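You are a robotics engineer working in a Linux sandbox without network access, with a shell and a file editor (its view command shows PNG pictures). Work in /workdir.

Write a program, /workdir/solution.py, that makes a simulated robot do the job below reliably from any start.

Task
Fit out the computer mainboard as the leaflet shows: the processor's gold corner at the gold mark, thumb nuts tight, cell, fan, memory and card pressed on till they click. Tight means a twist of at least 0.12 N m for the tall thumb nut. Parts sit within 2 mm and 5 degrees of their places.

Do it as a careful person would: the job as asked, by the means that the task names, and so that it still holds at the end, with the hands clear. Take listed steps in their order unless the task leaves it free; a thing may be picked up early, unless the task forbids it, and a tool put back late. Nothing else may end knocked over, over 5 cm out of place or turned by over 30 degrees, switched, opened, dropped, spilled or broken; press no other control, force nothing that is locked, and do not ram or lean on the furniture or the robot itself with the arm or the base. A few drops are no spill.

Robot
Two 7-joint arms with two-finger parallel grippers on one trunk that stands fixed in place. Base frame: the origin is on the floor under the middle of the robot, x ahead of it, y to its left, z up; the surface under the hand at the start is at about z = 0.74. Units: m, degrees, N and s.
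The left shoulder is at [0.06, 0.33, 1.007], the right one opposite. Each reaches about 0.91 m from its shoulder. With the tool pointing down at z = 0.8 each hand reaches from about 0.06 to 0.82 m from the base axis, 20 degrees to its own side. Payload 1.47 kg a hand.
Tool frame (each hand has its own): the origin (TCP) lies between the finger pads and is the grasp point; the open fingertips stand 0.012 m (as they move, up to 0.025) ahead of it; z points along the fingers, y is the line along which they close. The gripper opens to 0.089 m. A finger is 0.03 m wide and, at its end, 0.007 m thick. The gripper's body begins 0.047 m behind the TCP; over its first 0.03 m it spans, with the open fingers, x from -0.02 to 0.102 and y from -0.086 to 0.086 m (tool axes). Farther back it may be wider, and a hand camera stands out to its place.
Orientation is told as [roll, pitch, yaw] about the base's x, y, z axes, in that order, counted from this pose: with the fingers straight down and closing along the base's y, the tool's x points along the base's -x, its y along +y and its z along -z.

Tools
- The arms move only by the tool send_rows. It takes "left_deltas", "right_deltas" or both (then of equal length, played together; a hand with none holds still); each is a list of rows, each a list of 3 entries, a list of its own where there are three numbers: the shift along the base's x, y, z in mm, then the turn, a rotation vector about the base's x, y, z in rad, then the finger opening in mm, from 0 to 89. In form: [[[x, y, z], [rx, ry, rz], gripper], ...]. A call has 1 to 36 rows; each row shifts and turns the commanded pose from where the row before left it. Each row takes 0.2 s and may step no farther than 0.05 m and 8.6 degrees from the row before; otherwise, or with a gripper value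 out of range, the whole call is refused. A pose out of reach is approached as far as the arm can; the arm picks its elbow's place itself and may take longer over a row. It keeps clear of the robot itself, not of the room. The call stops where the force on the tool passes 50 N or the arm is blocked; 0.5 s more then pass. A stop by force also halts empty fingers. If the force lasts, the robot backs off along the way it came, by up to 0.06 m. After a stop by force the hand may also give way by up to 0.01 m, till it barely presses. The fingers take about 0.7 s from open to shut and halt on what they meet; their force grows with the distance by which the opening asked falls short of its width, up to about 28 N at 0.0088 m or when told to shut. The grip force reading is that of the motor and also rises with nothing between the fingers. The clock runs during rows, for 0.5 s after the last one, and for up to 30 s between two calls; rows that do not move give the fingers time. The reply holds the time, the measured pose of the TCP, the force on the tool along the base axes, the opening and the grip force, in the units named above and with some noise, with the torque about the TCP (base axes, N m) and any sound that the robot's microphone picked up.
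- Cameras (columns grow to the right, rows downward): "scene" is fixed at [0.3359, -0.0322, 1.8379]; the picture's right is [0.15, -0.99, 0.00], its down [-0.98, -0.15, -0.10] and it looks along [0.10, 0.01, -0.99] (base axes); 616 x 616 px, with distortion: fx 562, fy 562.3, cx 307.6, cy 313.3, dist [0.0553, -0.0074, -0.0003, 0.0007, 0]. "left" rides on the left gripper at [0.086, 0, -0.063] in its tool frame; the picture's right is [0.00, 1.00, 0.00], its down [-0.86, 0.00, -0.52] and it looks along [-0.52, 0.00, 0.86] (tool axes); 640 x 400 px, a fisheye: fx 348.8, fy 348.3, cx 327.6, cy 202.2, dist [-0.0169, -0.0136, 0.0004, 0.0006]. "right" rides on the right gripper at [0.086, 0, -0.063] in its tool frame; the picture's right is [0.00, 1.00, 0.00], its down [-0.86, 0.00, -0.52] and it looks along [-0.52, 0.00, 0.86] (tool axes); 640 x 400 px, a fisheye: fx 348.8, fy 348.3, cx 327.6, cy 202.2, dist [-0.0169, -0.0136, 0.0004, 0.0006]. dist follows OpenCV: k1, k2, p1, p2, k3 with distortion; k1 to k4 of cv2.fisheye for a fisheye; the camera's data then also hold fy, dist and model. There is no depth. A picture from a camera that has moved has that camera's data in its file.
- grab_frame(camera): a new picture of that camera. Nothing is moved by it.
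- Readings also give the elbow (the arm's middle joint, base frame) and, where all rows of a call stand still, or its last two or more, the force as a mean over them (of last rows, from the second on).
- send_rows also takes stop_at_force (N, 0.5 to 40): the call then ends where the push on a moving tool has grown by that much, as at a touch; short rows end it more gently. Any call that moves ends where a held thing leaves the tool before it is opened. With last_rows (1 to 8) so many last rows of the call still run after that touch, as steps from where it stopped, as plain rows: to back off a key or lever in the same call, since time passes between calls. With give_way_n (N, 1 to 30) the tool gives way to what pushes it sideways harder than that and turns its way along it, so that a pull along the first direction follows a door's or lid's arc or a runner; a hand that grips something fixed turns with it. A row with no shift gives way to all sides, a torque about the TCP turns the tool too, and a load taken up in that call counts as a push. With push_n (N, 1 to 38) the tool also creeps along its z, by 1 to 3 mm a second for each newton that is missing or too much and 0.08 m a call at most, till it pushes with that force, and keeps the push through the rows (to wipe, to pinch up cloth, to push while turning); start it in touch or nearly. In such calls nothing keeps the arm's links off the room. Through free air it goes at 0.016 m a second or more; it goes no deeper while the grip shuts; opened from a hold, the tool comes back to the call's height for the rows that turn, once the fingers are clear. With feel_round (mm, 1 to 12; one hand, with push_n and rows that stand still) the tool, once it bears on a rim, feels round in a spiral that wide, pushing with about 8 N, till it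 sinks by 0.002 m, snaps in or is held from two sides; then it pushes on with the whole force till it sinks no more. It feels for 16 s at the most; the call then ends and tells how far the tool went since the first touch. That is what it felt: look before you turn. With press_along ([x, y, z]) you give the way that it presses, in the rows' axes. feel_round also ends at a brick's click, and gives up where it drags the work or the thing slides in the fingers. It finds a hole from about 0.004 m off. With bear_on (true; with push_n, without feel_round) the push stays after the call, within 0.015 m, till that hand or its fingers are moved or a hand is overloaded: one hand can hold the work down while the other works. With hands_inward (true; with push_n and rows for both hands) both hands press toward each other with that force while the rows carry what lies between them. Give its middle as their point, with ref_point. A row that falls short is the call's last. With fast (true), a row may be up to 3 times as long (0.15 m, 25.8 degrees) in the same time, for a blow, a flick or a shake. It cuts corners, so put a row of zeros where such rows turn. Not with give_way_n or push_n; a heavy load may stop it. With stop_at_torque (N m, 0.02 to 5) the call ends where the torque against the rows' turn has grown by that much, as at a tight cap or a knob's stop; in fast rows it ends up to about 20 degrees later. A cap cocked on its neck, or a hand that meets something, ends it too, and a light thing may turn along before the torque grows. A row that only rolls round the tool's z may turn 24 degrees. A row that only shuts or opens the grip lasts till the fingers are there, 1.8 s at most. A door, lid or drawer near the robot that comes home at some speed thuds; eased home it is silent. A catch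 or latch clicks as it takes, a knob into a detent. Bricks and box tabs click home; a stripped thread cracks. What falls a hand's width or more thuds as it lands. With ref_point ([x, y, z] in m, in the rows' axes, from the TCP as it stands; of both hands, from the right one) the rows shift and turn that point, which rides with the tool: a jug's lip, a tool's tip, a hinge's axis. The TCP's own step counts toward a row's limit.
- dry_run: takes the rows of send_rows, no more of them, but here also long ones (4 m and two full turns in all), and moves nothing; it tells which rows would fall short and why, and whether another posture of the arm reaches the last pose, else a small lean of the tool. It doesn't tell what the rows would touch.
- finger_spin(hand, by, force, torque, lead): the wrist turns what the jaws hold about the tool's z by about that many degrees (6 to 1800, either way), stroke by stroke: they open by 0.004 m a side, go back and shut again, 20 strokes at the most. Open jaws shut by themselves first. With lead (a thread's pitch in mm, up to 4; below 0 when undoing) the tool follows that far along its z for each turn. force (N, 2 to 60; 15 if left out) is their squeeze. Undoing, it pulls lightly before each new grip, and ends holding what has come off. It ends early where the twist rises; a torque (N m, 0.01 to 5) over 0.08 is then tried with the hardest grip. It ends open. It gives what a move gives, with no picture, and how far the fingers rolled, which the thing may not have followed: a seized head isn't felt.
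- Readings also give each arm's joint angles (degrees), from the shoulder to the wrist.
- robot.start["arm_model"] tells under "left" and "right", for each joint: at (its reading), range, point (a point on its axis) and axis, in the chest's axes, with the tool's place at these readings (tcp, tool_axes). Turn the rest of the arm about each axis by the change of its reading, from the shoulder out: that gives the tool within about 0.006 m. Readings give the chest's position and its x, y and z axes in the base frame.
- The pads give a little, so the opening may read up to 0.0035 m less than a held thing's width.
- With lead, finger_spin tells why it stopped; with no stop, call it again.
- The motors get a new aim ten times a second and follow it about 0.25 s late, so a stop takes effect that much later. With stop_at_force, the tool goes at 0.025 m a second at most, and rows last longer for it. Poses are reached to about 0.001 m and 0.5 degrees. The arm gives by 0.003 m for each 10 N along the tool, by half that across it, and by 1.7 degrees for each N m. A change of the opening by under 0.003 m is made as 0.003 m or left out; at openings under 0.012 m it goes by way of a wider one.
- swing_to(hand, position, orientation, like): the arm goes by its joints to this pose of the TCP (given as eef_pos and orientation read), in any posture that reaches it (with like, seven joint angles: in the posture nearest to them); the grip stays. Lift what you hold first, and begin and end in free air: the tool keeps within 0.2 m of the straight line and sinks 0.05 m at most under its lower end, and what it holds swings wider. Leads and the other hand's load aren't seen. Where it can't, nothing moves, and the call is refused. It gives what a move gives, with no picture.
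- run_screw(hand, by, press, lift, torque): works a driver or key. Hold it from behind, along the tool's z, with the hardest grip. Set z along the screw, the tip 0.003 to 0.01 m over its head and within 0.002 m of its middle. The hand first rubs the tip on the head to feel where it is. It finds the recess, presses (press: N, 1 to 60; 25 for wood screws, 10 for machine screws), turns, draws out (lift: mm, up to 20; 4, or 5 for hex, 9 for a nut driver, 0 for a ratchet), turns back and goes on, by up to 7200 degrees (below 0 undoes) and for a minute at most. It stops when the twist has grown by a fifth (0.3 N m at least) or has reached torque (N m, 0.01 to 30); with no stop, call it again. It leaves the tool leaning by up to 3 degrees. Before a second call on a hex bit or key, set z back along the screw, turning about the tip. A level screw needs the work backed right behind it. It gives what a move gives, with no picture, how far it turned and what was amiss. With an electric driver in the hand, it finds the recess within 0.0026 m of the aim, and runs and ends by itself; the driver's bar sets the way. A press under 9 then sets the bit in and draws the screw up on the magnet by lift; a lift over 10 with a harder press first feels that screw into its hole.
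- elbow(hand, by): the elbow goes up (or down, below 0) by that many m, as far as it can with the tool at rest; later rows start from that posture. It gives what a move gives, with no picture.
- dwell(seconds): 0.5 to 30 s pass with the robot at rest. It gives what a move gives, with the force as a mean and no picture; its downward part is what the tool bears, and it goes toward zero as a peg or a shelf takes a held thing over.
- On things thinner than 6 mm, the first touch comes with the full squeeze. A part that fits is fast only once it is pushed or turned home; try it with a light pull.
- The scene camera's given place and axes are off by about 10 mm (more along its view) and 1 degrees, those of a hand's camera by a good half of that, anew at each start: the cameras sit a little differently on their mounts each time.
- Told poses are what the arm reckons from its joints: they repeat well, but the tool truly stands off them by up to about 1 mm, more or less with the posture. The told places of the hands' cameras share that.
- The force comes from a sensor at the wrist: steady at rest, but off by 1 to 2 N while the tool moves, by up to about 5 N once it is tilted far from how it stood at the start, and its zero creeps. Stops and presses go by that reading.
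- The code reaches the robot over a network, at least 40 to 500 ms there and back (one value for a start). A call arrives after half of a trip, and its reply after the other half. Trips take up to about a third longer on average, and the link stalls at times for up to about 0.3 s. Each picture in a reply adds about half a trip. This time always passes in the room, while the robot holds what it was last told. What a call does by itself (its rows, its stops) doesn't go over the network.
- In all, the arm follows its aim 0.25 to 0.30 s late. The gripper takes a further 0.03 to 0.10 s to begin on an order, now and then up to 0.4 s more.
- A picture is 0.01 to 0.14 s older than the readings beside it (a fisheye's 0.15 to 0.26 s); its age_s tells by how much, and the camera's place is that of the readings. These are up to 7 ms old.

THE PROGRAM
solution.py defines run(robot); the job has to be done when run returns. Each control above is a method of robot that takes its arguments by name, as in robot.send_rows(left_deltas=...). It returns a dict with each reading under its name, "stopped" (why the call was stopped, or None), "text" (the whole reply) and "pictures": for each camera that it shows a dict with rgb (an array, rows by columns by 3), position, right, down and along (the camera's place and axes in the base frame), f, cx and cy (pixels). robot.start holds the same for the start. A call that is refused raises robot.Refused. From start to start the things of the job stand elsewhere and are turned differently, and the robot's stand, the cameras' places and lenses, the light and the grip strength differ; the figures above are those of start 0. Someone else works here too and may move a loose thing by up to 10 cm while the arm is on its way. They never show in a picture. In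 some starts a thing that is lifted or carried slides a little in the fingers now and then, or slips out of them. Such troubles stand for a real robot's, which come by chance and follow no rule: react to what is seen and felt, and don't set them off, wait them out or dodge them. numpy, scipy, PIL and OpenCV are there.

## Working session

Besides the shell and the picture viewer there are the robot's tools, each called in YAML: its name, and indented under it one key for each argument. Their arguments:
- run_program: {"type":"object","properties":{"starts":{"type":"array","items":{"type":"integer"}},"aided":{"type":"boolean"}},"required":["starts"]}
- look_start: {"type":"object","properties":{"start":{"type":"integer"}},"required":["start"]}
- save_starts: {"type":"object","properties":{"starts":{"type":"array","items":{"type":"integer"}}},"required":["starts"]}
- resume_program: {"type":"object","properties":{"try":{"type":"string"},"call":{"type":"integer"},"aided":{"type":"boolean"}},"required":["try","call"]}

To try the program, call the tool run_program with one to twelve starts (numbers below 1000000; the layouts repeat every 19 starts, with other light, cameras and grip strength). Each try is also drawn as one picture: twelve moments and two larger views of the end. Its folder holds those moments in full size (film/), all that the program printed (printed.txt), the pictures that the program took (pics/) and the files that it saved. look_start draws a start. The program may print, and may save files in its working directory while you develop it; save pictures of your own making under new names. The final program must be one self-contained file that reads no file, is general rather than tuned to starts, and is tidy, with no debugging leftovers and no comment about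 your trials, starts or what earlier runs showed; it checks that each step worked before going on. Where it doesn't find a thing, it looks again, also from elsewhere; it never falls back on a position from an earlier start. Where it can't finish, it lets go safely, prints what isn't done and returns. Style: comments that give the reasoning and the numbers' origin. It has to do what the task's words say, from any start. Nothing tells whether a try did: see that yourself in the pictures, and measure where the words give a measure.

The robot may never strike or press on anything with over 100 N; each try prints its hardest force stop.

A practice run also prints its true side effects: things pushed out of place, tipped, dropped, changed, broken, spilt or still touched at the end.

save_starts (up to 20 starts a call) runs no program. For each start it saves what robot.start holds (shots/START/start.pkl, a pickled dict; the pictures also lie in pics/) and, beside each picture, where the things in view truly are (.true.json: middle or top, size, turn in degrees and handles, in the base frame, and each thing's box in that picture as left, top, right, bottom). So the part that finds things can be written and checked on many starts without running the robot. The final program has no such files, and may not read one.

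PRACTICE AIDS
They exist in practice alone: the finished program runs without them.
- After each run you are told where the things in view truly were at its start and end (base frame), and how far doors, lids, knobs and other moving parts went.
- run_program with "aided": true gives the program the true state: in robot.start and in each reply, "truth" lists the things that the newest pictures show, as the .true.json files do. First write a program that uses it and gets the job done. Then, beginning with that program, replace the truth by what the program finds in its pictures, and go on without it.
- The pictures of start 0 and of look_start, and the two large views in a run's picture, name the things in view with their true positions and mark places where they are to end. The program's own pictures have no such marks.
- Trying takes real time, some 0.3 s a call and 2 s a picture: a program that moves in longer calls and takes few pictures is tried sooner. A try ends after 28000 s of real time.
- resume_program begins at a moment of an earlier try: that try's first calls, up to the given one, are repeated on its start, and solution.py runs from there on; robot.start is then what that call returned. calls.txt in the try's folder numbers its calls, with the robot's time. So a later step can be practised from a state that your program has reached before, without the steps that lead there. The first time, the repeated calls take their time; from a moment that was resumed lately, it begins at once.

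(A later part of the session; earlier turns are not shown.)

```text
the thumb nut lies otherwise than it seemed; trying again
the fingers did not get hold of the thumb nut; trying again
the thumb nut is not where it was; trying again
the thumb nut is not where it was; trying again
the thumb nut is not where it was; trying again
the thumb nut lies otherwise than it seemed; trying again
the thumb nut lies otherwise than it seemed; trying again
the fingers did not get hold of the thumb nut; trying again
the thumb nut lies otherwise than it seemed; trying again
the thumb nut is not where it was; trying again
the thumb nut is not where it was; trying again
the thumb nut lies otherwise than it seemed; trying again
the memory stick lies otherwise than it seemed; trying again
the memory stick lies otherwise than it seemed; trying again
the memory stick lies otherwise than it seemed; trying again
the memory stick has slipped out of the fingers; trying again
the fingers did not get hold of the memory stick; trying again
the memory stick lies otherwise than it seemed; trying again
the fingers did not get hold of the memory stick; trying again
the memory stick lies otherwise than it seemed; trying again
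the memory stick lies otherwise than it seemed; trying again
the memory stick lies otherwise than it seemed; trying again
the memory stick lies otherwise than it seemed; trying again
the memory stick lies otherwise than it seemed; trying again
the fingers did not get hold of the memory stick; trying again
the memory stick lies otherwise than it seemed; trying again
the memory stick lies otherwise than it seemed; trying again
the memory stick lies otherwise than it seemed; trying again
the card has slipped out of the fingers; trying again

start 105: the program ran to its end; ended at 2211 s after 1247 calls; force stops 0; side effects: none; picture: runs/024_start105/film.png
truly, at the start (base frame, m): computer mainboard middle [0.666, 0.054, 0.761], turned -85.0 degrees; processor middle [0.51, 0.248, 0.753], turned -85.0 degrees; finned heat sink middle [0.563, -0.178, 0.759], turned -101.0 degrees; nylon spacer middle [0.654, 0.253, 0.75], turned -141.0 degrees; nylon spacer middle [0.477, 0.385, 0.75], turned -132.0 degrees; nylon spacer middle [0.52, 0.154, 0.746], turned 99.0 degrees; nylon spacer middle [0.763, 0.381, 0.746], turned -70.0 degrees; coin cell middle [0.503, 0.332, 0.753], turned -85.0 degrees; tall thumb nut middle [0.819, 0.35, 0.748], turned 65.0 degrees; tall thumb nut middle [0.643, 0.366, 0.752], turned -8.0 degrees; tall thumb nut middle [0.691, 0.299, 0.749], turned -135.0 degrees; tall thumb nut middle [0.68, 0.22, 0.75], turned -71.0 degrees; square fan middle [0.504, -0.347, 0.747], turned -127.0 degrees; memory stick middle [0.733, -0.106, 0.761], turned -90.0 degrees; memory stick middle [0.733, -0.148, 0.761], turned -90.0 degrees; network card middle [0.766, -0.262, 0.752], turned -118.0 degrees
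truly, at the end (base frame, m): computer mainboard middle [0.666, 0.054, 0.761], turned -85.0 degrees; finned heat sink middle [0.696, 0.075, 0.783], turned -85.0 degrees; nylon spacer middle [0.662, 0.034, 0.762], turned 120.0 degrees; nylon spacer middle [0.44, 0.0, 0.746], turned -136.0 degrees; nylon spacer middle [0.377, -0.082, 0.746], turned 45.0 degrees; coin cell middle [0.619, 0.108, 0.759], turned -169.0 degrees; tall thumb nut middle [0.821, 0.344, 0.762], turned -87.0 degrees; tall thumb nut middle [0.737, 0.041, 0.798], turned 83.0 degrees; tall thumb nut middle [0.662, 0.034, 0.793], turned -105.0 degrees; tall thumb nut middle [0.656, 0.109, 0.798], turned 73.0 degrees; square fan middle [0.696, 0.075, 0.806], turned -85.0 degrees; memory stick middle [0.695, -0.017, 0.775], turned -85.0 degrees; memory stick middle [0.693, 0.002, 0.775], turned -85.0 degrees; network card middle [0.592, 0.077, 0.789], turned -85.0 degrees; peg rest middle [0.574, 0.308, 0.748], turned -85.0 degrees
the spacer is not where it was; trying again
the spacer has slipped out of the fingers; trying again
the spacer has slipped out of the fingers; trying again
the spacer has slipped out of the fingers; trying again
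the spacer lies otherwise than it seemed; trying again
the spacer lies otherwise than it seemed; trying again
the spacer lies otherwise than it seemed; trying again
the spacer lies otherwise than it seemed; trying again
the spacer lies otherwise than it seemed; trying again
the spacer lies otherwise than it seemed; trying again
the spacer lies otherwise than it seemed; trying again
the spacer lies otherwise than it seemed; trying again
the spacer lies otherwise than it seemed; trying again
the spacer lies otherwise than it seemed; trying again
the spacer lies otherwise than it seemed; trying again
the spacer lies otherwise than it seemed; trying again
the spacer lies otherwise than it seemed; trying again
the spacer lies otherwise than it seemed; trying again
the spacer lies otherwise than it seemed; trying again
the spacer is not where it was; trying again
the spacer lies otherwise than it seemed; trying again
the spacer is not where it was; trying again
the spacer lies otherwise than it seemed; trying again
the spacer lies otherwise than it seemed; trying again
the spacer lies otherwise than it seemed; trying again
the spacer lies otherwise than it seemed; trying again
the spacer lies otherwise than it seemed; trying again
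the spacer lies otherwise than it seemed; trying again
the spacer lies otherwise than it seemed; trying again
the spacer lies otherwise than it seemed; trying again
the spacer lies otherwise than it seemed; trying again
the spacer lies otherwise than it seemed; trying again
the spacer lies otherwise than it seemed; trying again
the spacer lies otherwise than it seemed; trying again
the heat sink has slipped out of the fingers; trying again
the thumb nut lies otherwise than it seemed; trying again
the thumb nut has slipped out of the fingers; trying again
the fingers did not get hold of the thumb nut; trying again
the thumb nut is not where it was; trying again

start 97: the program ran to its end; ended at 3655 s after 1932 calls; force stops 0; side effects: none; picture: runs/024_start97/film.png
truly, at the start (base frame, m): computer mainboard middle [0.683, 0.025, 0.761], turned -96.0 degrees; processor middle [0.61, 0.205, 0.753], turned -90.0 degrees; finned heat sink middle [0.492, -0.107, 0.759], turned -65.0 degrees; nylon spacer middle [0.537, 0.298, 0.746], turned 118.0 degrees; nylon spacer middle [0.707, 0.18, 0.75], turned -42.0 degrees; nylon spacer middle [0.512, 0.179, 0.746], turned 74.0 degrees; nylon spacer middle [0.496, 0.04, 0.746], turned -16.0 degrees; coin cell middle [0.61, 0.29, 0.753], turned -90.0 degrees; tall thumb nut middle [0.719, 0.353, 0.752], turned -178.0 degrees; tall thumb nut middle [0.723, 0.276, 0.752], turned 45.0 degrees; tall thumb nut middle [0.86, 0.257, 0.747], turned -80.0 degrees; tall thumb nut middle [0.751, 0.174, 0.752], turned -19.0 degrees; square fan middle [0.595, -0.421, 0.747], turned 11.0 degrees; memory stick middle [0.739, -0.134, 0.761], turned -92.0 degrees; memory stick middle [0.738, -0.176, 0.761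], turned -92.0 degrees; network card middle [0.725, -0.344, 0.75], turned 20.0 degrees
truly, at the end (base frame, m): computer mainboard middle [0.683, 0.025, 0.761], turned -96.0 degrees; finned heat sink middle [0.717, 0.039, 0.783], turned -96.0 degrees; nylon spacer middle [0.675, 0.111, 0.762], turned -29.0 degrees; nylon spacer middle [0.675, 0.006, 0.762], turned -25.0 degrees; nylon spacer middle [0.683, 0.08, 0.762], turned -118.0 degrees; coin cell middle [0.607, 0.306, 0.754], turned 1.0 degrees; tall thumb nut middle [0.675, 0.006, 0.793], turned 15.0 degrees; tall thumb nut middle [0.51, -0.06, 0.748], turned 151.0 degrees; tall thumb nut middle [0.705, -0.002, 0.764], turned 45.0 degrees; tall thumb nut middle [0.683, 0.08, 0.798], turned 151.0 degrees; square fan middle [0.717, 0.039, 0.806], turned -6.0 degrees; memory stick middle [0.68, -0.038, 0.773], turned -96.0 degrees; memory stick middle [0.699, -0.031, 0.775], turned -96.0 degrees; network card middle [0.615, 0.062, 0.789], turned -96.0 degrees; peg rest middle [0.678, 0.26, 0.748], turned -90.0 degrees
the cell lies otherwise than it seemed; trying again
the cell lies otherwise than it seemed; trying again
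the spacer has slipped out of the fingers; trying again
the spacer has slipped out of the fingers; trying again
the heat sink has slipped out of the fingers; trying again
the thumb nut has slipped out of the fingers; trying again
the thumb nut has slipped out of the fingers; trying again
the thumb nut has slipped out of the fingers; trying again
the thumb nut lies otherwise than it seemed; trying again
the thumb nut lies otherwise than it seemed; trying again
the thumb nut lies otherwise than it seemed; trying again
the thumb nut lies otherwise than it seemed; trying again
the thumb nut lies otherwise than it seemed; trying again
the thumb nut lies otherwise than it seemed; trying again
the thumb nut lies otherwise than it seemed; trying again
the fingers did not get hold of the thumb nut; trying again
the thumb nut is not where it was; trying again
the thumb nut lies otherwise than it seemed; trying again
the thumb nut lies otherwise than it seemed; trying again
the thumb nut lies otherwise than it seemed; trying again
the thumb nut lies otherwise than it seemed; trying again
the thumb nut lies otherwise than it seemed; trying again
the thumb nut lies otherwise than it seemed; trying again
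the thumb nut lies otherwise than it seemed; trying again
the thumb nut is not where it was; trying again
the thumb nut lies otherwise than it seemed; trying again
the thumb nut lies otherwise than it seemed; trying again
the thumb nut lies otherwise than it seemed; trying again
the thumb nut is not where it was; trying again
the thumb nut lies otherwise than it seemed; trying again
the fingers did not get hold of the thumb nut; trying again
the thumb nut lies otherwise than it seemed; trying again
the thumb nut is not where it was; trying again
the thumb nut is not where it was; trying again
the thumb nut lies otherwise than it seemed; trying again
the thumb nut lies otherwise than it seemed; trying again
the thumb nut is not where it was; trying again
the fan has slipped out of the fingers; trying again
the memory stick lies otherwise than it seemed; trying again
the memory stick lies otherwise than it seemed; trying again
the memory stick has slipped out of the fingers; trying again
the memory stick lies otherwise than it seemed; trying again
the memory stick lies otherwise than it seemed; trying again
the memory stick lies otherwise than it seemed; trying again

start 108: the program ran to its end; ended at 2988 s after 1660 calls; force stops 0; side effects: none; picture: runs/024_start108/film.png
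truly, at the start (base frame, m): computer mainboard middle [0.615, 0.02, 0.761], turned -91.0 degrees; processor middle [0.481, 0.206, 0.753], turned -94.0 degrees; finned heat sink middle [0.337, -0.046, 0.759], turned -108.0 degrees; nylon spacer middle [0.719, 0.427, 0.746], turned 156.0 degrees; nylon spacer middle [0.656, 0.391, 0.746], turned -92.0 degrees; nylon spacer middle [0.758, 0.037, 0.746], turned -120.0 degrees; nylon spacer middle [0.691, 0.192, 0.746], turned -27.0 degrees; coin cell middle [0.488, 0.291, 0.753], turned -94.0 degrees; tall thumb nut middle [0.775, 0.326, 0.747], turned 93.0 degrees; tall thumb nut middle [0.564, 0.297, 0.752], turned -175.0 degrees; tall thumb nut middle [0.647, 0.214, 0.752], turned -98.0 degrees; tall thumb nut middle [0.592, 0.174, 0.752], turned 163.0 degrees; square fan middle [0.462, -0.303, 0.747], turned -73.0 degrees; memory stick middle [0.679, -0.176, 0.761], turned -99.0 degrees; memory stick middle [0.672, -0.217, 0.761], turned -99.0 degrees; network card middle [0.734, -0.334, 0.752], turned -88.0 degrees
truly, at the end (base frame, m): computer mainboard middle [0.615, 0.02, 0.761], turned -91.0 degrees; finned heat sink middle [0.647, 0.037, 0.783], turned -91.0 degrees; nylon spacer middle [0.34, 0.1, 0.746], turned -90.0 degrees; nylon spacer middle [0.609, 0.0, 0.762], turned 154.0 degrees; nylon spacer middle [0.612, 0.075, 0.762], turned -65.0 degrees; coin cell middle [0.575, 0.079, 0.759], turned -140.0 degrees; tall thumb nut middle [0.609, 0.0, 0.793], turned -164.0 degrees; tall thumb nut middle [0.613, 0.086, 0.767], turned -96.0 degrees; tall thumb nut middle [0.602, 0.134, 0.752], turned 55.0 degrees; tall thumb nut middle [0.611, 0.075, 0.798], turned -79.0 degrees; square fan middle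 [0.647, 0.037, 0.806], turned -91.0 degrees; memory stick middle [0.635, -0.054, 0.774], turned -91.0 degrees; memory stick middle [0.564, -0.116, 0.743], turned -79.0 degrees; network card middle [0.544, 0.051, 0.789], turned -91.0 degrees; peg rest middle [0.553, 0.256, 0.748], turned -94.0 degrees; card rest middle [0.667, -0.249, 0.746], turned -99.0 degrees
t seemed; trying again
the spacer lies otherwise than it seemed; trying again
the spacer lies otherwise than it seemed; trying again
the heat sink has slipped out of the fingers; trying again
the thumb nut has slipped out of the fingers; trying again
the thumb nut lies otherwise than it seemed; trying again
the thumb nut has slipped out of the fingers; trying again
the thumb nut lies otherwise than it seemed; trying again
the thumb nut lies otherwise than it seemed; trying again
the thumb nut lies otherwise than it seemed; trying again
the thumb nut lies otherwise than it seemed; trying again
the thumb nut is not where it was; trying again
the fingers did not get hold of the thumb nut; trying again
the fingers did not get hold of the thumb nut; trying again
the thumb nut is not where it was; trying again
the thumb nut lies otherwise than it seemed; trying again
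the thumb nut is not where it was; trying again
the thumb nut lies otherwise than it seemed; trying again
the thumb nut is not where it was; trying again
the thumb nut is not where it was; trying again
the thumb nut lies otherwise than it seemed; trying again
the thumb nut is not where it was; trying again
the thumb nut is not where it was; trying again
the thumb nut lies otherwise than it seemed; trying again
the thumb nut lies otherwise than it seemed; trying again
the fingers did not get hold of the thumb nut; trying again
the thumb nut lies otherwise than it seemed; trying again
the thumb nut is not where it was; trying again
the thumb nut lies otherwise than it seemed; trying again
the thumb nut lies otherwise than it seemed; trying again
the thumb nut lies otherwise than it seemed; trying again
the thumb nut lies otherwise than it seemed; trying again
the fingers did not get hold of the thumb nut; trying again
the thumb nut lies otherwise than it seemed; trying again
the thumb nut lies otherwise than it seemed; trying again
the thumb nut lies otherwise than it seemed; trying again
the thumb nut lies otherwise than it seemed; trying again
the thumb nut lies otherwise than it seemed; trying again
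the thumb nut lies otherwise than it seemed; trying again
the thumb nut lies otherwise than it seemed; trying again
the thumb nut lies otherwise than it seemed; trying again
the thumb nut lies otherwise than it seemed; trying again
the thumb nut lies otherwise than it seemed; trying again
the memory stick has slipped out of the fingers; trying again
the card has slipped out of the fingers; trying again

start 96: the program ran to its end; ended at 3717 s after 2062 calls; force stops 0; side effects: none; picture: runs/024_start96/film.png
truly, at the start (base frame, m): computer mainboard middle [0.618, -0.035, 0.761], turned -90.0 degrees; processor middle [0.56, 0.155, 0.753], turned -90.0 degrees; finned heat sink middle [0.431, -0.222, 0.759], turned 128.0 degrees; nylon spacer middle [0.453, 0.045, 0.746], turned -147.0 degrees; nylon spacer middle [0.478, 0.338, 0.746], turned -2.0 degrees; nylon spacer middle [0.773, 0.194, 0.746], turned -116.0 degrees; nylon spacer middle [0.468, 0.218, 0.746], turned -69.0 degrees; coin cell middle [0.56, 0.24, 0.753], turned -90.0 degrees; tall thumb nut middle [0.67, 0.281, 0.752], turned 67.0 degrees; tall thumb nut middle [0.706, 0.185, 0.752], turned -69.0 degrees; tall thumb nut middle [0.739, 0.154, 0.75], turned 8.0 degrees; tall thumb nut middle [0.755, 0.077, 0.748], turned -136.0 degrees; square fan middle [0.499, -0.342, 0.747], turned -21.0 degrees; memory stick middle [0.69, -0.194, 0.761], turned -89.0 degrees; memory stick middle [0.69, -0.236, 0.761], turned -89.0 degrees; network card middle [0.645, -0.441, 0.748], turned 170.0 degrees
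truly, at the end (base frame, m): computer mainboard middle [0.618, -0.035, 0.761], turned -90.0 degrees; processor middle [0.65, -0.017, 0.762], turned -90.0 degrees; finned heat sink middle [0.65, -0.016, 0.783], turned -90.0 degrees; nylon spacer middle [0.612, -0.054, 0.762], turned -111.0 degrees; nylon spacer middle [0.688, 0.021, 0.762], turned -112.0 degrees; nylon spacer middle [0.613, 0.021, 0.762], turned -126.0 degrees; coin cell middle [0.576, 0.023, 0.759], turned -90.0 degrees; tall thumb nut middle [0.555, -0.028, 0.778], turned -66.0 degrees; tall thumb nut middle [0.688, -0.054, 0.793], turned -171.0 degrees; tall thumb nut middle [0.613, 0.021, 0.798], turned 113.0 degrees; tall thumb nut middle [0.613, -0.054, 0.798], turned -1.0 degrees; square fan middle [0.65, -0.077, 0.769], turned 88.0 degrees; memory stick middle [0.429, 0.16, 0.743], turned 97.0 degrees; memory stick middle [0.425, -0.005, 0.743], turned 120.0 degrees; network card middle [0.645, -0.441, 0.748], turned 170.0 degrees; peg rest middle [0.628, 0.21, 0.748], turned -90.0 degrees
he fan is not where it was; trying again
the fan is not where it was; trying again
the fan is not where it was; trying again
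the fan lies otherwise than it seemed; trying again
the fan lies otherwise than it seemed; trying again
the fingers did not get hold of the fan; trying again
the fan is not where it was; trying again
the fan lies otherwise than it seemed; trying again
the fingers did not get hold of the fan; trying again
the fan lies otherwise than it seemed; trying again
the fan lies otherwise than it seemed; trying again
the fan is not where it was; trying again
the memory stick lies otherwise than it seemed; trying again
the memory stick lies otherwise than it seemed; trying again
the memory stick lies otherwise than it seemed; trying again
the memory stick lies otherwise than it seemed; trying again
the memory stick lies otherwise than it seemed; trying again
the memory stick lies otherwise than it seemed; trying again
the memory stick lies otherwise than it seemed; trying again
the memory stick lies otherwise than it seemed; trying again
the memory stick lies otherwise than it seemed; trying again
the memory stick lies otherwise than it seemed; trying again
the memory stick has slipped out of the fingers; trying again
the memory stick lies otherwise than it seemed; trying again
the memory stick lies otherwise than it seemed; trying again
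the memory stick does not go in; trying again
the memory stick lies otherwise than it seemed; trying again
the memory stick does not go in; trying again
the memory stick lies otherwise than it seemed; trying again
the memory stick lies otherwise than it seemed; trying again
the memory stick lies otherwise than it seemed; trying again
the memory stick lies otherwise than it seemed; trying again
the memory stick lies otherwise than it seemed; trying again
the memory stick lies otherwise than it seemed; trying again
the memory stick lies otherwise than it seemed; trying again
the memory stick lies otherwise than it seemed; trying again
the memory stick lies otherwise than it seemed; trying again
the memory stick lies otherwise than it seemed; trying again
the memory stick lies otherwise than it seemed; trying again
the memory stick lies otherwise than it seemed; trying again
the memory stick lies otherwise than it seemed; trying again
the memory stick lies otherwise than it seemed; trying again
the memory stick lies otherwise than it seemed; trying again
the memory stick lies otherwise than it seemed; trying again
```

```bash
cd /workdir; wc -l src/*.py; cat src/10_geometry.py src/30_models.py
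```

```text
  122 src/10_geometry.py
  299 src/20_vision.py
  131 src/30_models.py
  263 src/40_arm.py
   92 src/45_calibrate.py
  186 src/50_search.py
   82 src/60_grips.py
  190 src/70_plan.py
  589 src/80_job.py
 1954 total
import contextlib
import copy
import functools
import itertools
import re

import cv2
import numpy as np
from numpy.linalg import inv, norm
from scipy.optimize import least_squares
from scipy.spatial.transform import Rotation

# ---------------------------------------------------------------------------
# Poses: 4 x 4 matrices, in mm; angles in degrees
# ---------------------------------------------------------------------------

UP = np.array([0.0, 0.0, 1.0])


def shift(x=0.0, y=0.0, z=0.0):
    pose = np.eye(4)
    pose[:3, 3] = x, y, z
    return pose


def turn(x=0.0, y=0.0, z=0.0):
    """The turn with this rotation vector."""
    pose = np.eye(4)
    pose[:3, :3] = cv2.Rodrigues(np.radians([x, y, z], dtype=float))[0]
    return pose


def step(six):
    return shift(*six[:3]) @ turn(*six[3:6])


def apply(pose, points):
    return np.asarray(points, float) @ pose[:3, :3].T + pose[:3, 3]


def place_of(pose):
    return pose[:3, 3].copy()


def yaw_of(pose):
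    return np.degrees(np.arctan2(pose[1, 0], pose[0, 0]))


def tilt_of(pose):
    """How far the pose's z stands from the vertical."""
    return np.degrees(np.arccos(np.clip(pose[2, 2], -1, 1)))


def turn_between(a, b):
    """The rotation vector (rad, base axes) that takes the axes of a to those of b."""
    return Rotation.from_matrix(b[:3, :3] @ a[:3, :3].T).as_rotvec()


def apart(a, b):
    """The distance and the angle between two poses."""
    return norm(a[:3, 3] - b[:3, 3]), np.degrees(norm(turn_between(a, b)))


def wrapped(angle, period=360):
    return (angle + period / 2) % period - period / 2


def unit(vectors):
    vectors = np.asarray(vectors, float)
    return vectors / np.maximum(norm(vectors, axis=-1, keepdims=True), 1e-9)


def box(x0, x1, y0, y1, z0, z1):
    return np.array([[x0, y0, z0], [x1, y1, z1]], float)


def opposite(corners):
    """A box turned half round the z axis."""
    return np.sort(corners * [-1, -1, 1], axis=0)


def disc(radius, z0, z1):
    """Three boxes that make up a cylinder, to within 4 % of its radius."""
    return [box(-a, a, -b, b, z0, z1) for a, b in radius * np.array([(0.96, 0.4), (0.73, 0.73), (0.4, 0.96)])]


def hidden(points, eye, boxes):
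    """Which points have one of the boxes between them and the eye (all in the boxes' frame)."""
    if not len(boxes):
        return np.zeros(len(points), bool)
    ray = eye - points
    ray[np.abs(ray) < 1e-6] = 1e-6
    cuts = (np.asarray(boxes)[:, :, None] - points) / ray
    enters, leaves = cuts.min(1).max(-1), cuts.max(1).min(-1)
    return ((enters < leaves) & (leaves > 0) & (enters < 1)).any(0)


def solids(pose, boxes):
    """Boxes at a pose (or at many) as rows of their middle, their three axes and their half sizes."""
    boxes, pose = np.asarray(boxes, float), np.asarray(pose)[..., None, :, :]
    axes = np.swapaxes(pose[..., :3, :3], -1, -2)
    middle = pose[..., :3, 3] + np.einsum('...k,...kj->...j', boxes.mean(1), axes)
    parts = middle, axes[..., 0, :], axes[..., 1, :], axes[..., 2, :], (boxes[:, 1] - boxes[:, 0]) / 2
    return np.stack(np.broadcast_arrays(*parts), -2)


def gaps(a, b, far=40.0):
    """The room between each solid of a and each of b: the widest gap along any of their 15
    separating axes. It is negative where they overlap, and is not worked out beyond far."""
    shape, a = a.shape[:-2], a.reshape(-1, 5, 3)
    between = b[:, 0] - a[:, None, 0]
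    outside = np.abs(np.einsum('abj,bkj->abk', between, b[:, 1:4])) - b[:, 4]
    near = np.nonzero(outside.max(-1) < far + norm(a[:, None, 4], axis=-1))
    a, b = a[near[0]], b[near[1]]
    crossed = np.cross(a[:, 1:4, None], b[:, None, 1:4]).reshape(-1, 9, 3)
    axes = np.concatenate([a[:, 1:4], b[:, 1:4], unit(crossed + 1e-6)], 1)
    widths = sum(np.abs(axes @ (s[:, 1:4] * s[:, 4, :, None]).transpose(0, 2, 1)).sum(-1) for s in (a, b))
    room = np.full(between.shape[:2], far)
    room[near] = np.minimum((np.abs(np.einsum('nkj,nj->nk', axes, between[near])) - widths).max(1, initial=-np.inf), far)
    return room.reshape(*shape, -1)


# ---------------------------------------------------------------------------
# The things, as measured in calibrated close-ups
# ---------------------------------------------------------------------------

TABLE_Z = 740.0
TRAY = 16.4  # from the table to the board's green top, whose middle is the board's origin
SOCKET = np.array([-18.0, 32.0])
STUDS = [SOCKET + (x, y) for y in (37.5, -37.5) for x in (37.5, -37.5)]
STUD_TOP = 26.0
HOLDER = np.array([-58.0, -42.0])
MEMORY_SLOTS = (54.0, 73.0)
CARD_SLOT = -78.0


def board_shape():
    shape = Shape(box(-106, 106, -106, 106, -TRAY, 0), box(-95, -78, -12, 85, 0, 27), box(83, 94, -31, 23, 0, 12),
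                  box(-20, 14, -52, -28, 0, 8), box(-72, -64, 6, 59, 0, 7), box(-47, 9, 79, 87, 0, 5),
                  box(-71, 25, -82, -74, 0, 7), box(33, 47, -79, -57, 0, 6.5),
                  *(box(x - 3.6, x + 3.6, -50, 95, 0, 6.2) for x in MEMORY_SLOTS),
                  *(box(x - 2.5, x + 2.5, y - 2.5, y + 2.5, 0, STUD_TOP) for x, y in STUDS))
    shape.prism(square(0, 0, 94.8), -1.6, 0, GREEN, 6)
    shape.patch([(-49.2, 0.8), (-37.5, 0.8), (-49.2, 12.5)], 0, GOLD, 1.5)
    shape.patch(square(*SOCKET, 17.7), 3.1, GOLD, 2.5).patch(square(*SOCKET, 5.5), 3.1, -GOLD)
    shape.prism(circle(*HOLDER, 12.1), 0, 2.9, -GREEN).patch(rect(-63.2, -52.8, -44.2, -39.8), 1, LIGHT, 1.5)
    for x, y in [(-68, 10 + 9 * k) for k in range(6)] + [(36, -60), (44, -68), (36, -76)]:
        shape.patch(circle(x, y, 3.15, 12), 6.5, LIGHT)
    for chip in square(62, -77, 7), rect(74, 81, -80, -72), rect(22, 32, -44, -36), square(-79.5, -55.5, 4.5):
        shape.prism(chip, 0, 0.8, -GREEN)
    shape.patch(rect(83.3, 93.6, -30.5, 22.5), 11.8, LIGHT, 3)
    for x in MEMORY_SLOTS:
        shape.patch(rect(x - 3.75, x + 3.75, 90.7, 95.1), 9.6, LIGHT, 1.5)
    shape.patch(rect(-70.7, -66.4, -81.8, -74.2), 9.6, LIGHT, 1.5)
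    shape.prism(rect(-66.4, 24.9, -81.7, -74.3), 0, 6.7, BLUE, 4).prism(rect(-20.2, 14.1, -51.7, -28.3), 0, 8, BLUE, 3)
    return shape


BOARD = board_shape()


# Each part has its origin in the middle of its foot, and the board's axes when it is fitted.


def processor_shape():
    shape = Shape(box(-18.75, 18.75, -18.75, 18.75, 0, 1.3), box(-15, 15, -15, 15, 0, 4.4))
    shape.prism(square(0, 0, 18.75), 0, 1.3, GREEN).patch(square(0, 0, 15.1), 4.4, LIGHT)
    shape.patch([(-14, -14), (-6, -14), (-14, -6)], 4.4, GOLD, 1)
    return shape.patch([(-18.8, -18.8), (-9, -18.8), (-18.8, -9)], 1.3, GOLD, 1.5)


def cell_shape():
    return Shape(*disc(10, 0, 3.2)).patch(circle(0, 0, 10.1), 3.2, ANY)


def spacer_shape():
    shape = Shape(*disc(6, 0, 12))
    return shape.patch(circle(0, 0, 6.05, 16), 12, ANY).patch(circle(0, 0, 2.7, 16), 12, DARK).prism(circle(0, 0, 6, 16), 0, 12, ANY, 3)


def sink_shape():
    shape = Shape(box(-28, 28, -28, 28, 0, 33.6)).prism(rect(-27.6, 27.6, -28, 28), 6.3, 33.6, ANY, 4)
    for x in (-13.75, 0, 13.75):  # three of the 21 fins, to tell which way they run
        shape.patch(rect(x - 0.7, x + 0.7, -14, 14), 33.6, LIGHT, 4)
    corner = Shape(box(31, 44, 31, 44, 4.6, 6.3), box(26, 35, 26, 35, 4.6, 6.3), box(20.3, 23.7, 20.3, 23.7, 33, 39))
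    corner.patch(circle(37.5, 37.5, 2.95, 12), 6.3, ANY).patch(circle(37.5, 37.5, 7, 16), 6.3, ANY)
    corner.prism(circle(22, 22, 1.7, 8), 33.6, 37.5, RED, 1.2)
    for quarter in range(4):
        shape.add(corner, turn(z=90 * quarter))
    return shape


def fan_shape():
    outline = [p[:2] for k in range(4) for p in apply(turn(z=90 * k), [(27.9, 24, 0), (26.7, 26.7, 0), (24, 27.9, 0)])]
    shape = Shape(box(-28, 28, -28, 28, 0, 15)).prism(outline, 0, 15, DARK, 3).patch(circle(0, 0, 8.1), 14.1, BLUE)
    for x, y in square(0, 0, 22):
        shape.patch(circle(x, y, 2.3, 8), 15, DARK)
    return shape


def nut_shape():
    shape = Shape(*disc(4.9, 0, 33), *disc(8.85, 33, 45))
    return shape.prism(circle(0, 0, 4.9, 16), 0, 33, ANY).prism(circle(0, 0, 8.85), 33, 45, ANY)


def stick_shape():
    shape = Shape(box(-3.4, 3.4, -63.5, 63.5, 7.7, 33.5), box(-0.7, 0.7, -66.5, 66.5, 0, 12))
    shape.prism(rect(-3.4, 3.4, -63.5, 51.6), 7.7, 33.3, RED, 4).prism(rect(-3.5, 3.5, 51.6, 63.6), 7.7, 33.5, LIGHT, 1.5)
    label = Shape().patch(rect(-30.7, 30.7, 13.4, 28.1), 3.4, -RED, 3)
    return shape.add(label, turn(z=90) @ turn(x=90)).add(label, turn(z=-90) @ turn(x=90))


def card_shape():
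    """Drawn as it lies on its back, with the gold edge on y = 0, and then stood up."""
    bodies = box(-9.6, 26.2, -48.2, -20.3, 0, 8.5), box(-55.7, -37.9, -39.2, -22.1, 0, 13.1), box(-57.3, -55.8, -62, -10, -1.3, 15.4)
    flat = Shape(box(-56, 42.1, -52.4, -10, -0.8, 0.8), box(-42.1, 42.1, -10, 0, -0.8, 0.8), *bodies)
    flat.prism([(-56, -52.4), (42.1, -52.4), (42.1, 0), (-42.1, 0), (-42.1, -10), (-56, -10)], -0.8, 0.8, BLUE, 3)
    flat.prism(rect(-9.6, 26.2, -48.2, -20.3), 0.8, 8.5, -BLUE, 3).prism(rect(-29.7, -18.1, -26, -16.4), 0.8, 2.4, -BLUE)
    flat.patch(rect(-55.7, -37.9, -39.2, -22.1), 13.1, LIGHT).patch(rect(-57.3, -55.8, -62, -10), 15.4, LIGHT, 3)
    flat.add(Shape().patch(rect(-57.3, -55.8, 10, 62), 1.3, LIGHT, 3), turn(x=180))
    flat.prism(rect(-27.4, 40.8, -4, -1.1), -0.9, 0.9, GOLD, 3)
    return Shape().add(flat, turn(x=-90))


MAT = unit(DARK - GOLD)  # darker and greyer than the table


def peg_mat_shape():
    shape = Shape(box(-100, 100, -105, 105, 0, 4), box(43, 67, -80, -56, 4, 11), box(-36, -24, -74, -62, 4, 11))
    shape.prism(rect(-100, 100, -105, 105), 0, 4, MAT, 8)
    for x, (y, top) in itertools.product((-72, -24, 24, 72), ((0, 12), (68, 17))):
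        shape.add(Shape(box(-2, 2, -2, 2, 4, top)).prism(circle(0, 0, 2, 8), 4, top, DARK, 1.5), shift(x, y))
    return shape


def clip_mat_shape():
    """It looks the same from both ends, so its clips are put at both."""
    clips = [box(x - 5, x + 5, -15, 15, 4, 12) for x in (-74, -31, 31, 74)]
    return Shape(box(-95, 95, -80, 80, 0, 4), *clips).prism(rect(-95, 95, -80, 80), 0, 4, MAT, 8)


# The leaflet is an A3 sheet that leans back by 30 degrees. Its origin is the middle of its
# foot, its x runs up the sheet, and the box takes in the stand behind it.
LEAFLET_LEAN = turn(y=-60)


def leaflet_shape():
    shape = Shape(box(0, 300, -211, 211, -130, 0))
    for a, b, outward in [((0, 210), (0, -210), (-1, 0)), ((0, 210), (150, 210), (0, 1)), ((0, -210), (150, -210), (0, -1))]:
        shape.edge([*a, 0], [*b, 0], [*outward, 0], UP, np.zeros(3), unit(LIGHT - GOLD), 10)
    return shape
```

```bash
cd /workdir; cat src/20_vision.py
```

```text
# ---------------------------------------------------------------------------
# Seeing: edge models, fitted to the pictures of the hand cameras
# ---------------------------------------------------------------------------

# How the inside of an outline differs from what lies round it, as weights of red, green
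# and blue. The hues sum to zero, so shade and shadow don't count. ANY takes every change.
LIGHT, DARK = unit([1, 1, 1]), unit([-1, -1, -1])
GREEN, GOLD = unit([-1, 1, 0]), unit([1, 0, -1])
BLUE, RED = unit([-1, 0, 1]), unit([2, -1, -1])
ANY = np.zeros(3)


def rect(x0, x1, y0, y1):
    return [(x0, y0), (x1, y0), (x1, y1), (x0, y1)]


def square(x, y, half):
    return rect(x - half, x + half, y - half, y + half)


def circle(x, y, radius, sides=24):
    angles = np.arange(sides) * 2 * np.pi / sides
    return np.c_[np.cos(angles), np.sin(angles)] * radius * 1.004 + (x, y)


class Shape:
    """A thing as short pieces of edge, and as boxes that hide edges and stand in the way."""

    def __init__(self, *boxes):
        self.boxes = list(boxes)
        # A piece: place, direction, outward direction, its two faces' normals, contrast.
        self.pieces = np.zeros((0, 6, 3))

    def edge(self, a, b, outward, face, other_face, contrast, spacing):
        a, b = np.asarray(a, float), np.asarray(b, float)
        count = max(1, round(norm(b - a) / spacing))
        pieces = np.tile(np.array([a, unit(b - a), unit(outward), face, other_face, contrast]), (count, 1, 1))
        pieces[:, 0] += (np.arange(count)[:, None] + 0.5) / count * (b - a)
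        self.pieces = np.concatenate([self.pieces, pieces])
        return self

    def patch(self, outline, z, contrast, spacing=2.0):
        """A flat mark that faces +z. Outlines run anticlockwise."""
        for a, b in zip(outline, np.roll(outline, -1, 0)):
            side = unit([b[1] - a[1], a[0] - b[0], 0])
            self.edge([*a, z], [*b, z], side, UP, np.zeros(3), contrast, spacing)
        return self

    def prism(self, outline, z0, z1, contrast, spacing=2.0):
        """A body of one colour; only its silhouette is looked for."""
        following = np.roll(outline, -1, 0)
        sides = [unit([b[1] - a[1], a[0] - b[0], 0]) for a, b in zip(outline, following)]
        for a, b, side, before in zip(outline, following, sides, np.roll(sides, 1, 0)):
            self.edge([*a, z1], [*b, z1], side + UP, UP, side, contrast, spacing)
            self.edge([*a, z0], [*b, z0], side - UP, -UP, side, contrast, spacing)
            if z1 - z0 > 2 * spacing:
                self.edge([*a, z0], [*a, z1], side + before, before, side, contrast, spacing)
        return self

    def add(self, other, pose):
        """Takes in another shape, put at this pose."""
        pieces = other.pieces.copy()
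        pieces[:, :5] = pieces[:, :5] @ pose[:3, :3].T
        pieces[:, 0] += pose[:3, 3]
        self.pieces = np.concatenate([self.pieces, pieces])
        for corners in other.boxes:
            corners = apply(pose, list(itertools.product(*corners.T)))
            self.boxes.append(np.array([corners.min(0), corners.max(0)]))
        return self

    def seen_from(self, eye):
        """The pieces that show as an outline: one of their faces is turned to the eye, one not."""
        to_eye = unit(eye - self.pieces[:, 0])
        facing = np.einsum('nkj,nj->nk', self.pieces[:, 3:5], to_eye) > 0
        pieces = self.pieces[facing[:, 0] != facing[:, 1]]
        # The boxes are shrunk a little so that they don't hide their own edges.
        shrunk = [b + np.minimum(0.7, (b[1] - b[0]) / 2.5) * [[1], [-1]] for b in self.boxes]
        return pieces[~hidden(pieces[:, 0], eye, shrunk)]


def tip_z(opening):
    """How far the fingertips stand ahead of the TCP. They swing on 55 mm links, which gives
    the stated 12 mm when open and 25 mm at the most."""
    return np.sqrt(55.0 ** 2 - (opening / 2 - 8.9) ** 2) - 30.04


# Points all over a cube, for the lens bends a box's edges.
CUBE = np.array(list(itertools.product(np.linspace(-1, 1, 5), repeat=3)))


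class View:
    """A picture of a hand camera, with the tool's pose and the opening at that moment."""

    def __init__(self, picture, tool, opening, camera):
        self.tool, self.opening, self.camera = tool, opening, camera
        self.raw, self.original = picture['rgb'], self
        self.earlier = None  # a picture from the same place, if only what has changed since is of interest
        self.blank = np.zeros(self.raw.shape[:2], np.uint8)
        self.focus = np.array([picture['f'], picture.get('fy', picture['f'])])
        self.centre = np.array([picture['cx'], picture['cy']])
        self.dist = np.asarray(picture['dist'], float)[:4]
        self.size = np.array(self.raw.shape[1::-1])
        tip, half = tip_z(opening), opening / 2
        finger = [box(-17, 17, half - 1.5, half + 11, -30, tip + 1.5), box(-20, 20, half - 5, half + 30, -60, tip - 36)]
        self.fingers = finger + [opposite(b) for b in finger]

    @property
    def pose(self):
        return self.tool @ self.camera.mount

    def without(self, things, margin=2.5):
        """The same view with these things blanked out, lest their edges be taken for another's."""
        view = copy.copy(self)
        view.blank = self.blank.copy()
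        for solid in (solid for thing in things for solid in thing.solids):
            hull = self.pixels(apply(inv(self.pose), solid[0] + (CUBE * (solid[4] + margin)) @ solid[1:4]))
            cv2.fillConvexPoly(view.blank, cv2.convexHull(np.int32(hull)), 1)
        return view

    def pixels(self, points):
        """Points in the camera's frame to pixels (the fisheye model of OpenCV)."""
        off_axis = np.hypot(points[..., 0], points[..., 1])
        angle = np.minimum(np.arctan2(off_axis, points[..., 2]), 1.4)
        bent = angle * np.polyval([*self.dist[::-1], 1], angle ** 2)
        return points[..., :2] * (bent / np.maximum(off_axis, 1e-9))[..., None] * self.focus + self.centre

    def shows(self, points, margin=4, fingers=True):
        """Which points (camera frame) lie in the picture, not blanked out nor behind a finger."""
        pixels = self.pixels(points)
        # The lens leaves the picture's corners black, from a radius of about 1.03 f on.
        inside = ((pixels > margin) & (pixels < self.size - 1 - margin)).all(-1)
        inside &= norm((pixels - self.centre) / self.focus, axis=-1) < 1.0
        inside &= self.blank[tuple(np.int32(np.clip(pixels, 0, self.size - 1)).T[::-1])] == 0
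        if fingers:
            mount = self.camera.mount
            inside &= ~hidden(apply(mount, points), place_of(mount), self.fingers)
        return inside

    def sample(self, pixels, blur=0.7):
        picture = smoothed(self.original, blur, tuple(self.camera.balance))
        return cv2.remap(picture, pixels.astype(np.float32), None, cv2.INTER_LINEAR, None, cv2.BORDER_REPLICATE)

    def colours(self, points):
        """The colours at those of the points (base frame) that the picture shows."""
        points = apply(inv(self.pose), points)
        points = points[self.shows(points)]
        return self.sample(self.pixels(points)[None])[0] if len(points) else np.zeros((0, 3))

    def plan(self, grid):
        """The picture laid onto a grid of points (base frame), and where it shows them."""
        points = apply(inv(self.pose), grid)
        return self.sample(self.pixels(points)), self.shows(points.reshape(-1, 3)).reshape(grid.shape[:2])

    def outline(self, shape, relative):
        """The visible pieces of a shape at this pose in the camera's frame: the pieces, their
        pixels, and their outward normals in the picture."""
        return self.trace(shape.seen_from(place_of(inv(relative))), relative)

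    def trace(self, pieces, relative):
        pieces = pieces[self.shows(apply(relative, pieces[:, 0]))]
        here, ahead, outside = (self.pixels(apply(relative, pieces[:, 0] + 0.2 * d))
                                for d in (0, pieces[:, 1], pieces[:, 2]))
        normal = unit(ahead - here)[:, ::-1] * [1, -1]
        normal *= np.sign(np.sum(normal * (outside - here), 1))[:, None]
        return pieces, here, normal

    def edges_near(self, pieces, pixels, normal, reach):
        """For each piece the offset (px, along its normal) and the strength of the best edge."""
        offsets = np.arange(-reach - 2, reach + 3)
        line = pixels[:, None] + offsets[:, None] * normal[:, None]
        across = normal[:, None, ::-1] * [1, -1]
        profile = sum(self.sample(line + k * across) for k in (-1, 0, 1)) / 3
        strength = contrast_of(profile[:, :-2], profile[:, 2:], pieces[:, None, 5], relative=False)
        brightness = profile.mean((1, 2))[:, None] + 40
        before, middle, after = strength[:, :-2], strength[:, 1:-1], strength[:, 2:]
        peak = (middle >= before) & (middle > after)
        # Among clear edges the nearest wins; a faint one must be much nearer.
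        merit = peak * np.clip(middle / brightness, 0, 0.3) ** 0.5 * np.exp(-0.5 * (offsets[2:-2] / (0.7 * reach)) ** 2)
        # Bright metal has highlights just inside its outline, so of its edges the outermost wins.
        farther_out = np.maximum.accumulate((middle * peak)[:, ::-1], 1)[:, ::-1]
        farther_out = np.c_[farther_out[:, 1:], np.zeros(len(pieces))] * ~pieces[:, 5].any(-1)[:, None]
        merit /= 1 + np.clip(farther_out / brightness / CLEAR_EDGE, 0, 1.5) ** 2 / 2
        best = np.arange(len(pieces)), merit.argmax(1)
        curve = np.minimum(before[best] - 2 * middle[best] + after[best], -1e-6)
        fine = np.clip(0.5 * (before[best] - after[best]) / curve, -0.5, 0.5)
        return offsets[2:-2][best[1]] + fine, (middle * peak / brightness)[best]


@functools.lru_cache(maxsize=8)
def smoothed(view, blur, balance):
    return cv2.GaussianBlur(view.raw * np.float32(balance), (0, 0), blur)


def contrast_of(inside, outside, weights, relative=True):
    change = inside - outside
    contrast = np.where(weights.any(-1), np.einsum('...j,...j', change, weights),
                        0.8 * np.sqrt(np.einsum('...j,...j', change, change)))
    return contrast / (np.einsum('...j->...', inside + outside) / 6 + 40) if relative else contrast


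CLEAR_EDGE = 0.06  # relative contrast over 2 px; grain and the mats' shading stay under half of it


def adjust(sightings, spread, reaches=(8, 5, 3, 2)):
    """Finds the unknowns that lay model edges best on picture edges.

    A sighting is (view, shape, relative), where relative(unknowns) is the shape's pose in the
    camera's frame. The unknowns start at zero and are expected within their spread.
    Returns them, and for each sighting the count of visible pieces and of those that match.
    """
    spread = np.asarray(spread, float)
    x = np.zeros(len(spread))
    free = np.flatnonzero(spread)
    for reach in reaches:
        found = []
        for view, shape, relative in sightings:
            pieces, pixels, normal = view.outline(shape, relative(x))
            if len(pieces):
                offset, strength = view.edges_near(pieces, pixels, normal, reach)
                found.append((view, relative, pieces[:, 0], pixels + offset[:, None] * normal, normal, strength))
        if not found:
            return x, np.zeros((len(sightings), 2))

        def misses(x):
            return np.concatenate([np.sum((view.pixels(apply(relative(x), points)) - edge) * normal, 1)
                                   for view, relative, points, edge, normal, _ in found])

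        strength = np.concatenate([f[5] for f in found])
        trust = np.clip(strength / CLEAR_EDGE - 0.5, 0, 1)
        miss = misses(x)
        slopes = np.stack([(misses(x + 0.01 * np.eye(len(x))[i]) - miss) / 0.01 for i in free], 1)
        # Neighbouring pieces err together, so each counts as if good to about 2 px.
        prior, change = 4 / spread[free] ** 2, np.zeros(len(free))
        for scale in np.geomspace(reach, 0.2 * reach + 0.1, 6):
            weight = trust / (1 + ((miss + slopes @ change) / scale) ** 2) ** 1.5
            change = np.linalg.solve(slopes.T @ (slopes * weight[:, None]) + np.diag(prior),
                                     -slopes.T @ (weight * miss) - prior * x[free])
        x[free] += change
    return x, np.array([matches(view, shape, relative(x)) for view, shape, relative in sightings])


def matches(view, shape, relative):
    """The count of the shape's visible pieces, and of those with a clear edge within a pixel."""
    pieces, pixels, normal = view.outline(shape, relative)
    if not len(pieces):
        return 0, 0
    offset, strength = view.edges_near(pieces, pixels, normal, 2)
    return len(pieces), np.sum(np.clip(strength / CLEAR_EDGE - 0.5, 0, 1) * np.clip(2 - 1.4 * np.abs(offset), 0, 1))


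def share(counts):
    """The share of matching pieces; a handful of them proves nothing."""
    visible, matching = np.sum(counts, 0)
    return matching / max(visible, 25)


def refine(shape, views, pose, spread, reaches=(8, 5, 3, 2)):
    """The best pose near this one, and its share of matching edges. The spread (three shifts,
    three turns) counts along the base's axes, round the pose's origin."""
    origin = shift(*place_of(pose))
    axes = inv(origin) @ pose
    sightings = [(view, shape, lambda x, before=inv(view.pose) @ origin: before @ step(x) @ axes) for view in views]
    x, counts = adjust(sightings, spread, reaches)
    return origin @ step(x) @ axes, share(counts)


def sweep(shape, view, pose, offsets, slack):
    """How well the shape's outline fits (1 at best) at this pose moved by each of the level
    offsets. An edge may be off by about the slack (mm)."""
    to_camera = inv(view.pose)
    whole = shape.seen_from(apply(inv(pose), place_of(view.pose)))
    whole = whole[np.linspace(0, len(whole) - 1, min(len(whole), 80)).astype(int)]
    pieces, pixels, normal = view.trace(whole, to_camera @ pose)
    if len(pieces) < 8:
        return np.zeros(len(offsets))
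    # Over a few centimetres the pixels follow the offsets in proportion.
    points = apply(to_camera @ pose, pieces[:, 0])
    slopes = np.array([view.pixels(points + to_camera[:3, k]) - pixels for k in (0, 1)])
    moved = pixels + np.tensordot(offsets, slopes, 1)
    reach = max(1.3, slack * np.median(norm(slopes, axis=-1)))
    blur = max(0.7, round(reach) / 2)
    core, inside, outside, beyond = (view.sample(moved + k * reach * normal, blur) for k in (-2, -1, 1, 2.5))
    fit = contrast_of(inside, outside, pieces[:, 5]) / (2 * CLEAR_EDGE)
    # Bright metal mirrors the ground along its flanks, so its core counts too. And as an edge of
    # any colour is found all over clutter, it needs plain ground beyond it.
    plain = ~pieces[:, 5].any(-1)
    core, clutter = (contrast_of(c[:, plain], outside[:, plain], ANY) / (2 * CLEAR_EDGE) for c in (core, beyond))
    fit[:, plain] = np.clip(np.maximum(core, fit[:, plain]) - clutter + 0.2, 0, 1)
    return np.clip(fit, -0.5, 1).sum(1) / max(len(pieces), 0.7 * len(whole))


def lattice(x0, x1, y0, y1, pitch):
    return np.stack(np.meshgrid(np.arange(x0, x1 + 1e-6, pitch), np.arange(y0, y1 + 1e-6, pitch), indexing='ij'), -1)


def at_height(places, z):
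    return np.concatenate([places, np.broadcast_to(z, places.shape[:-1])[..., None]], -1)
```

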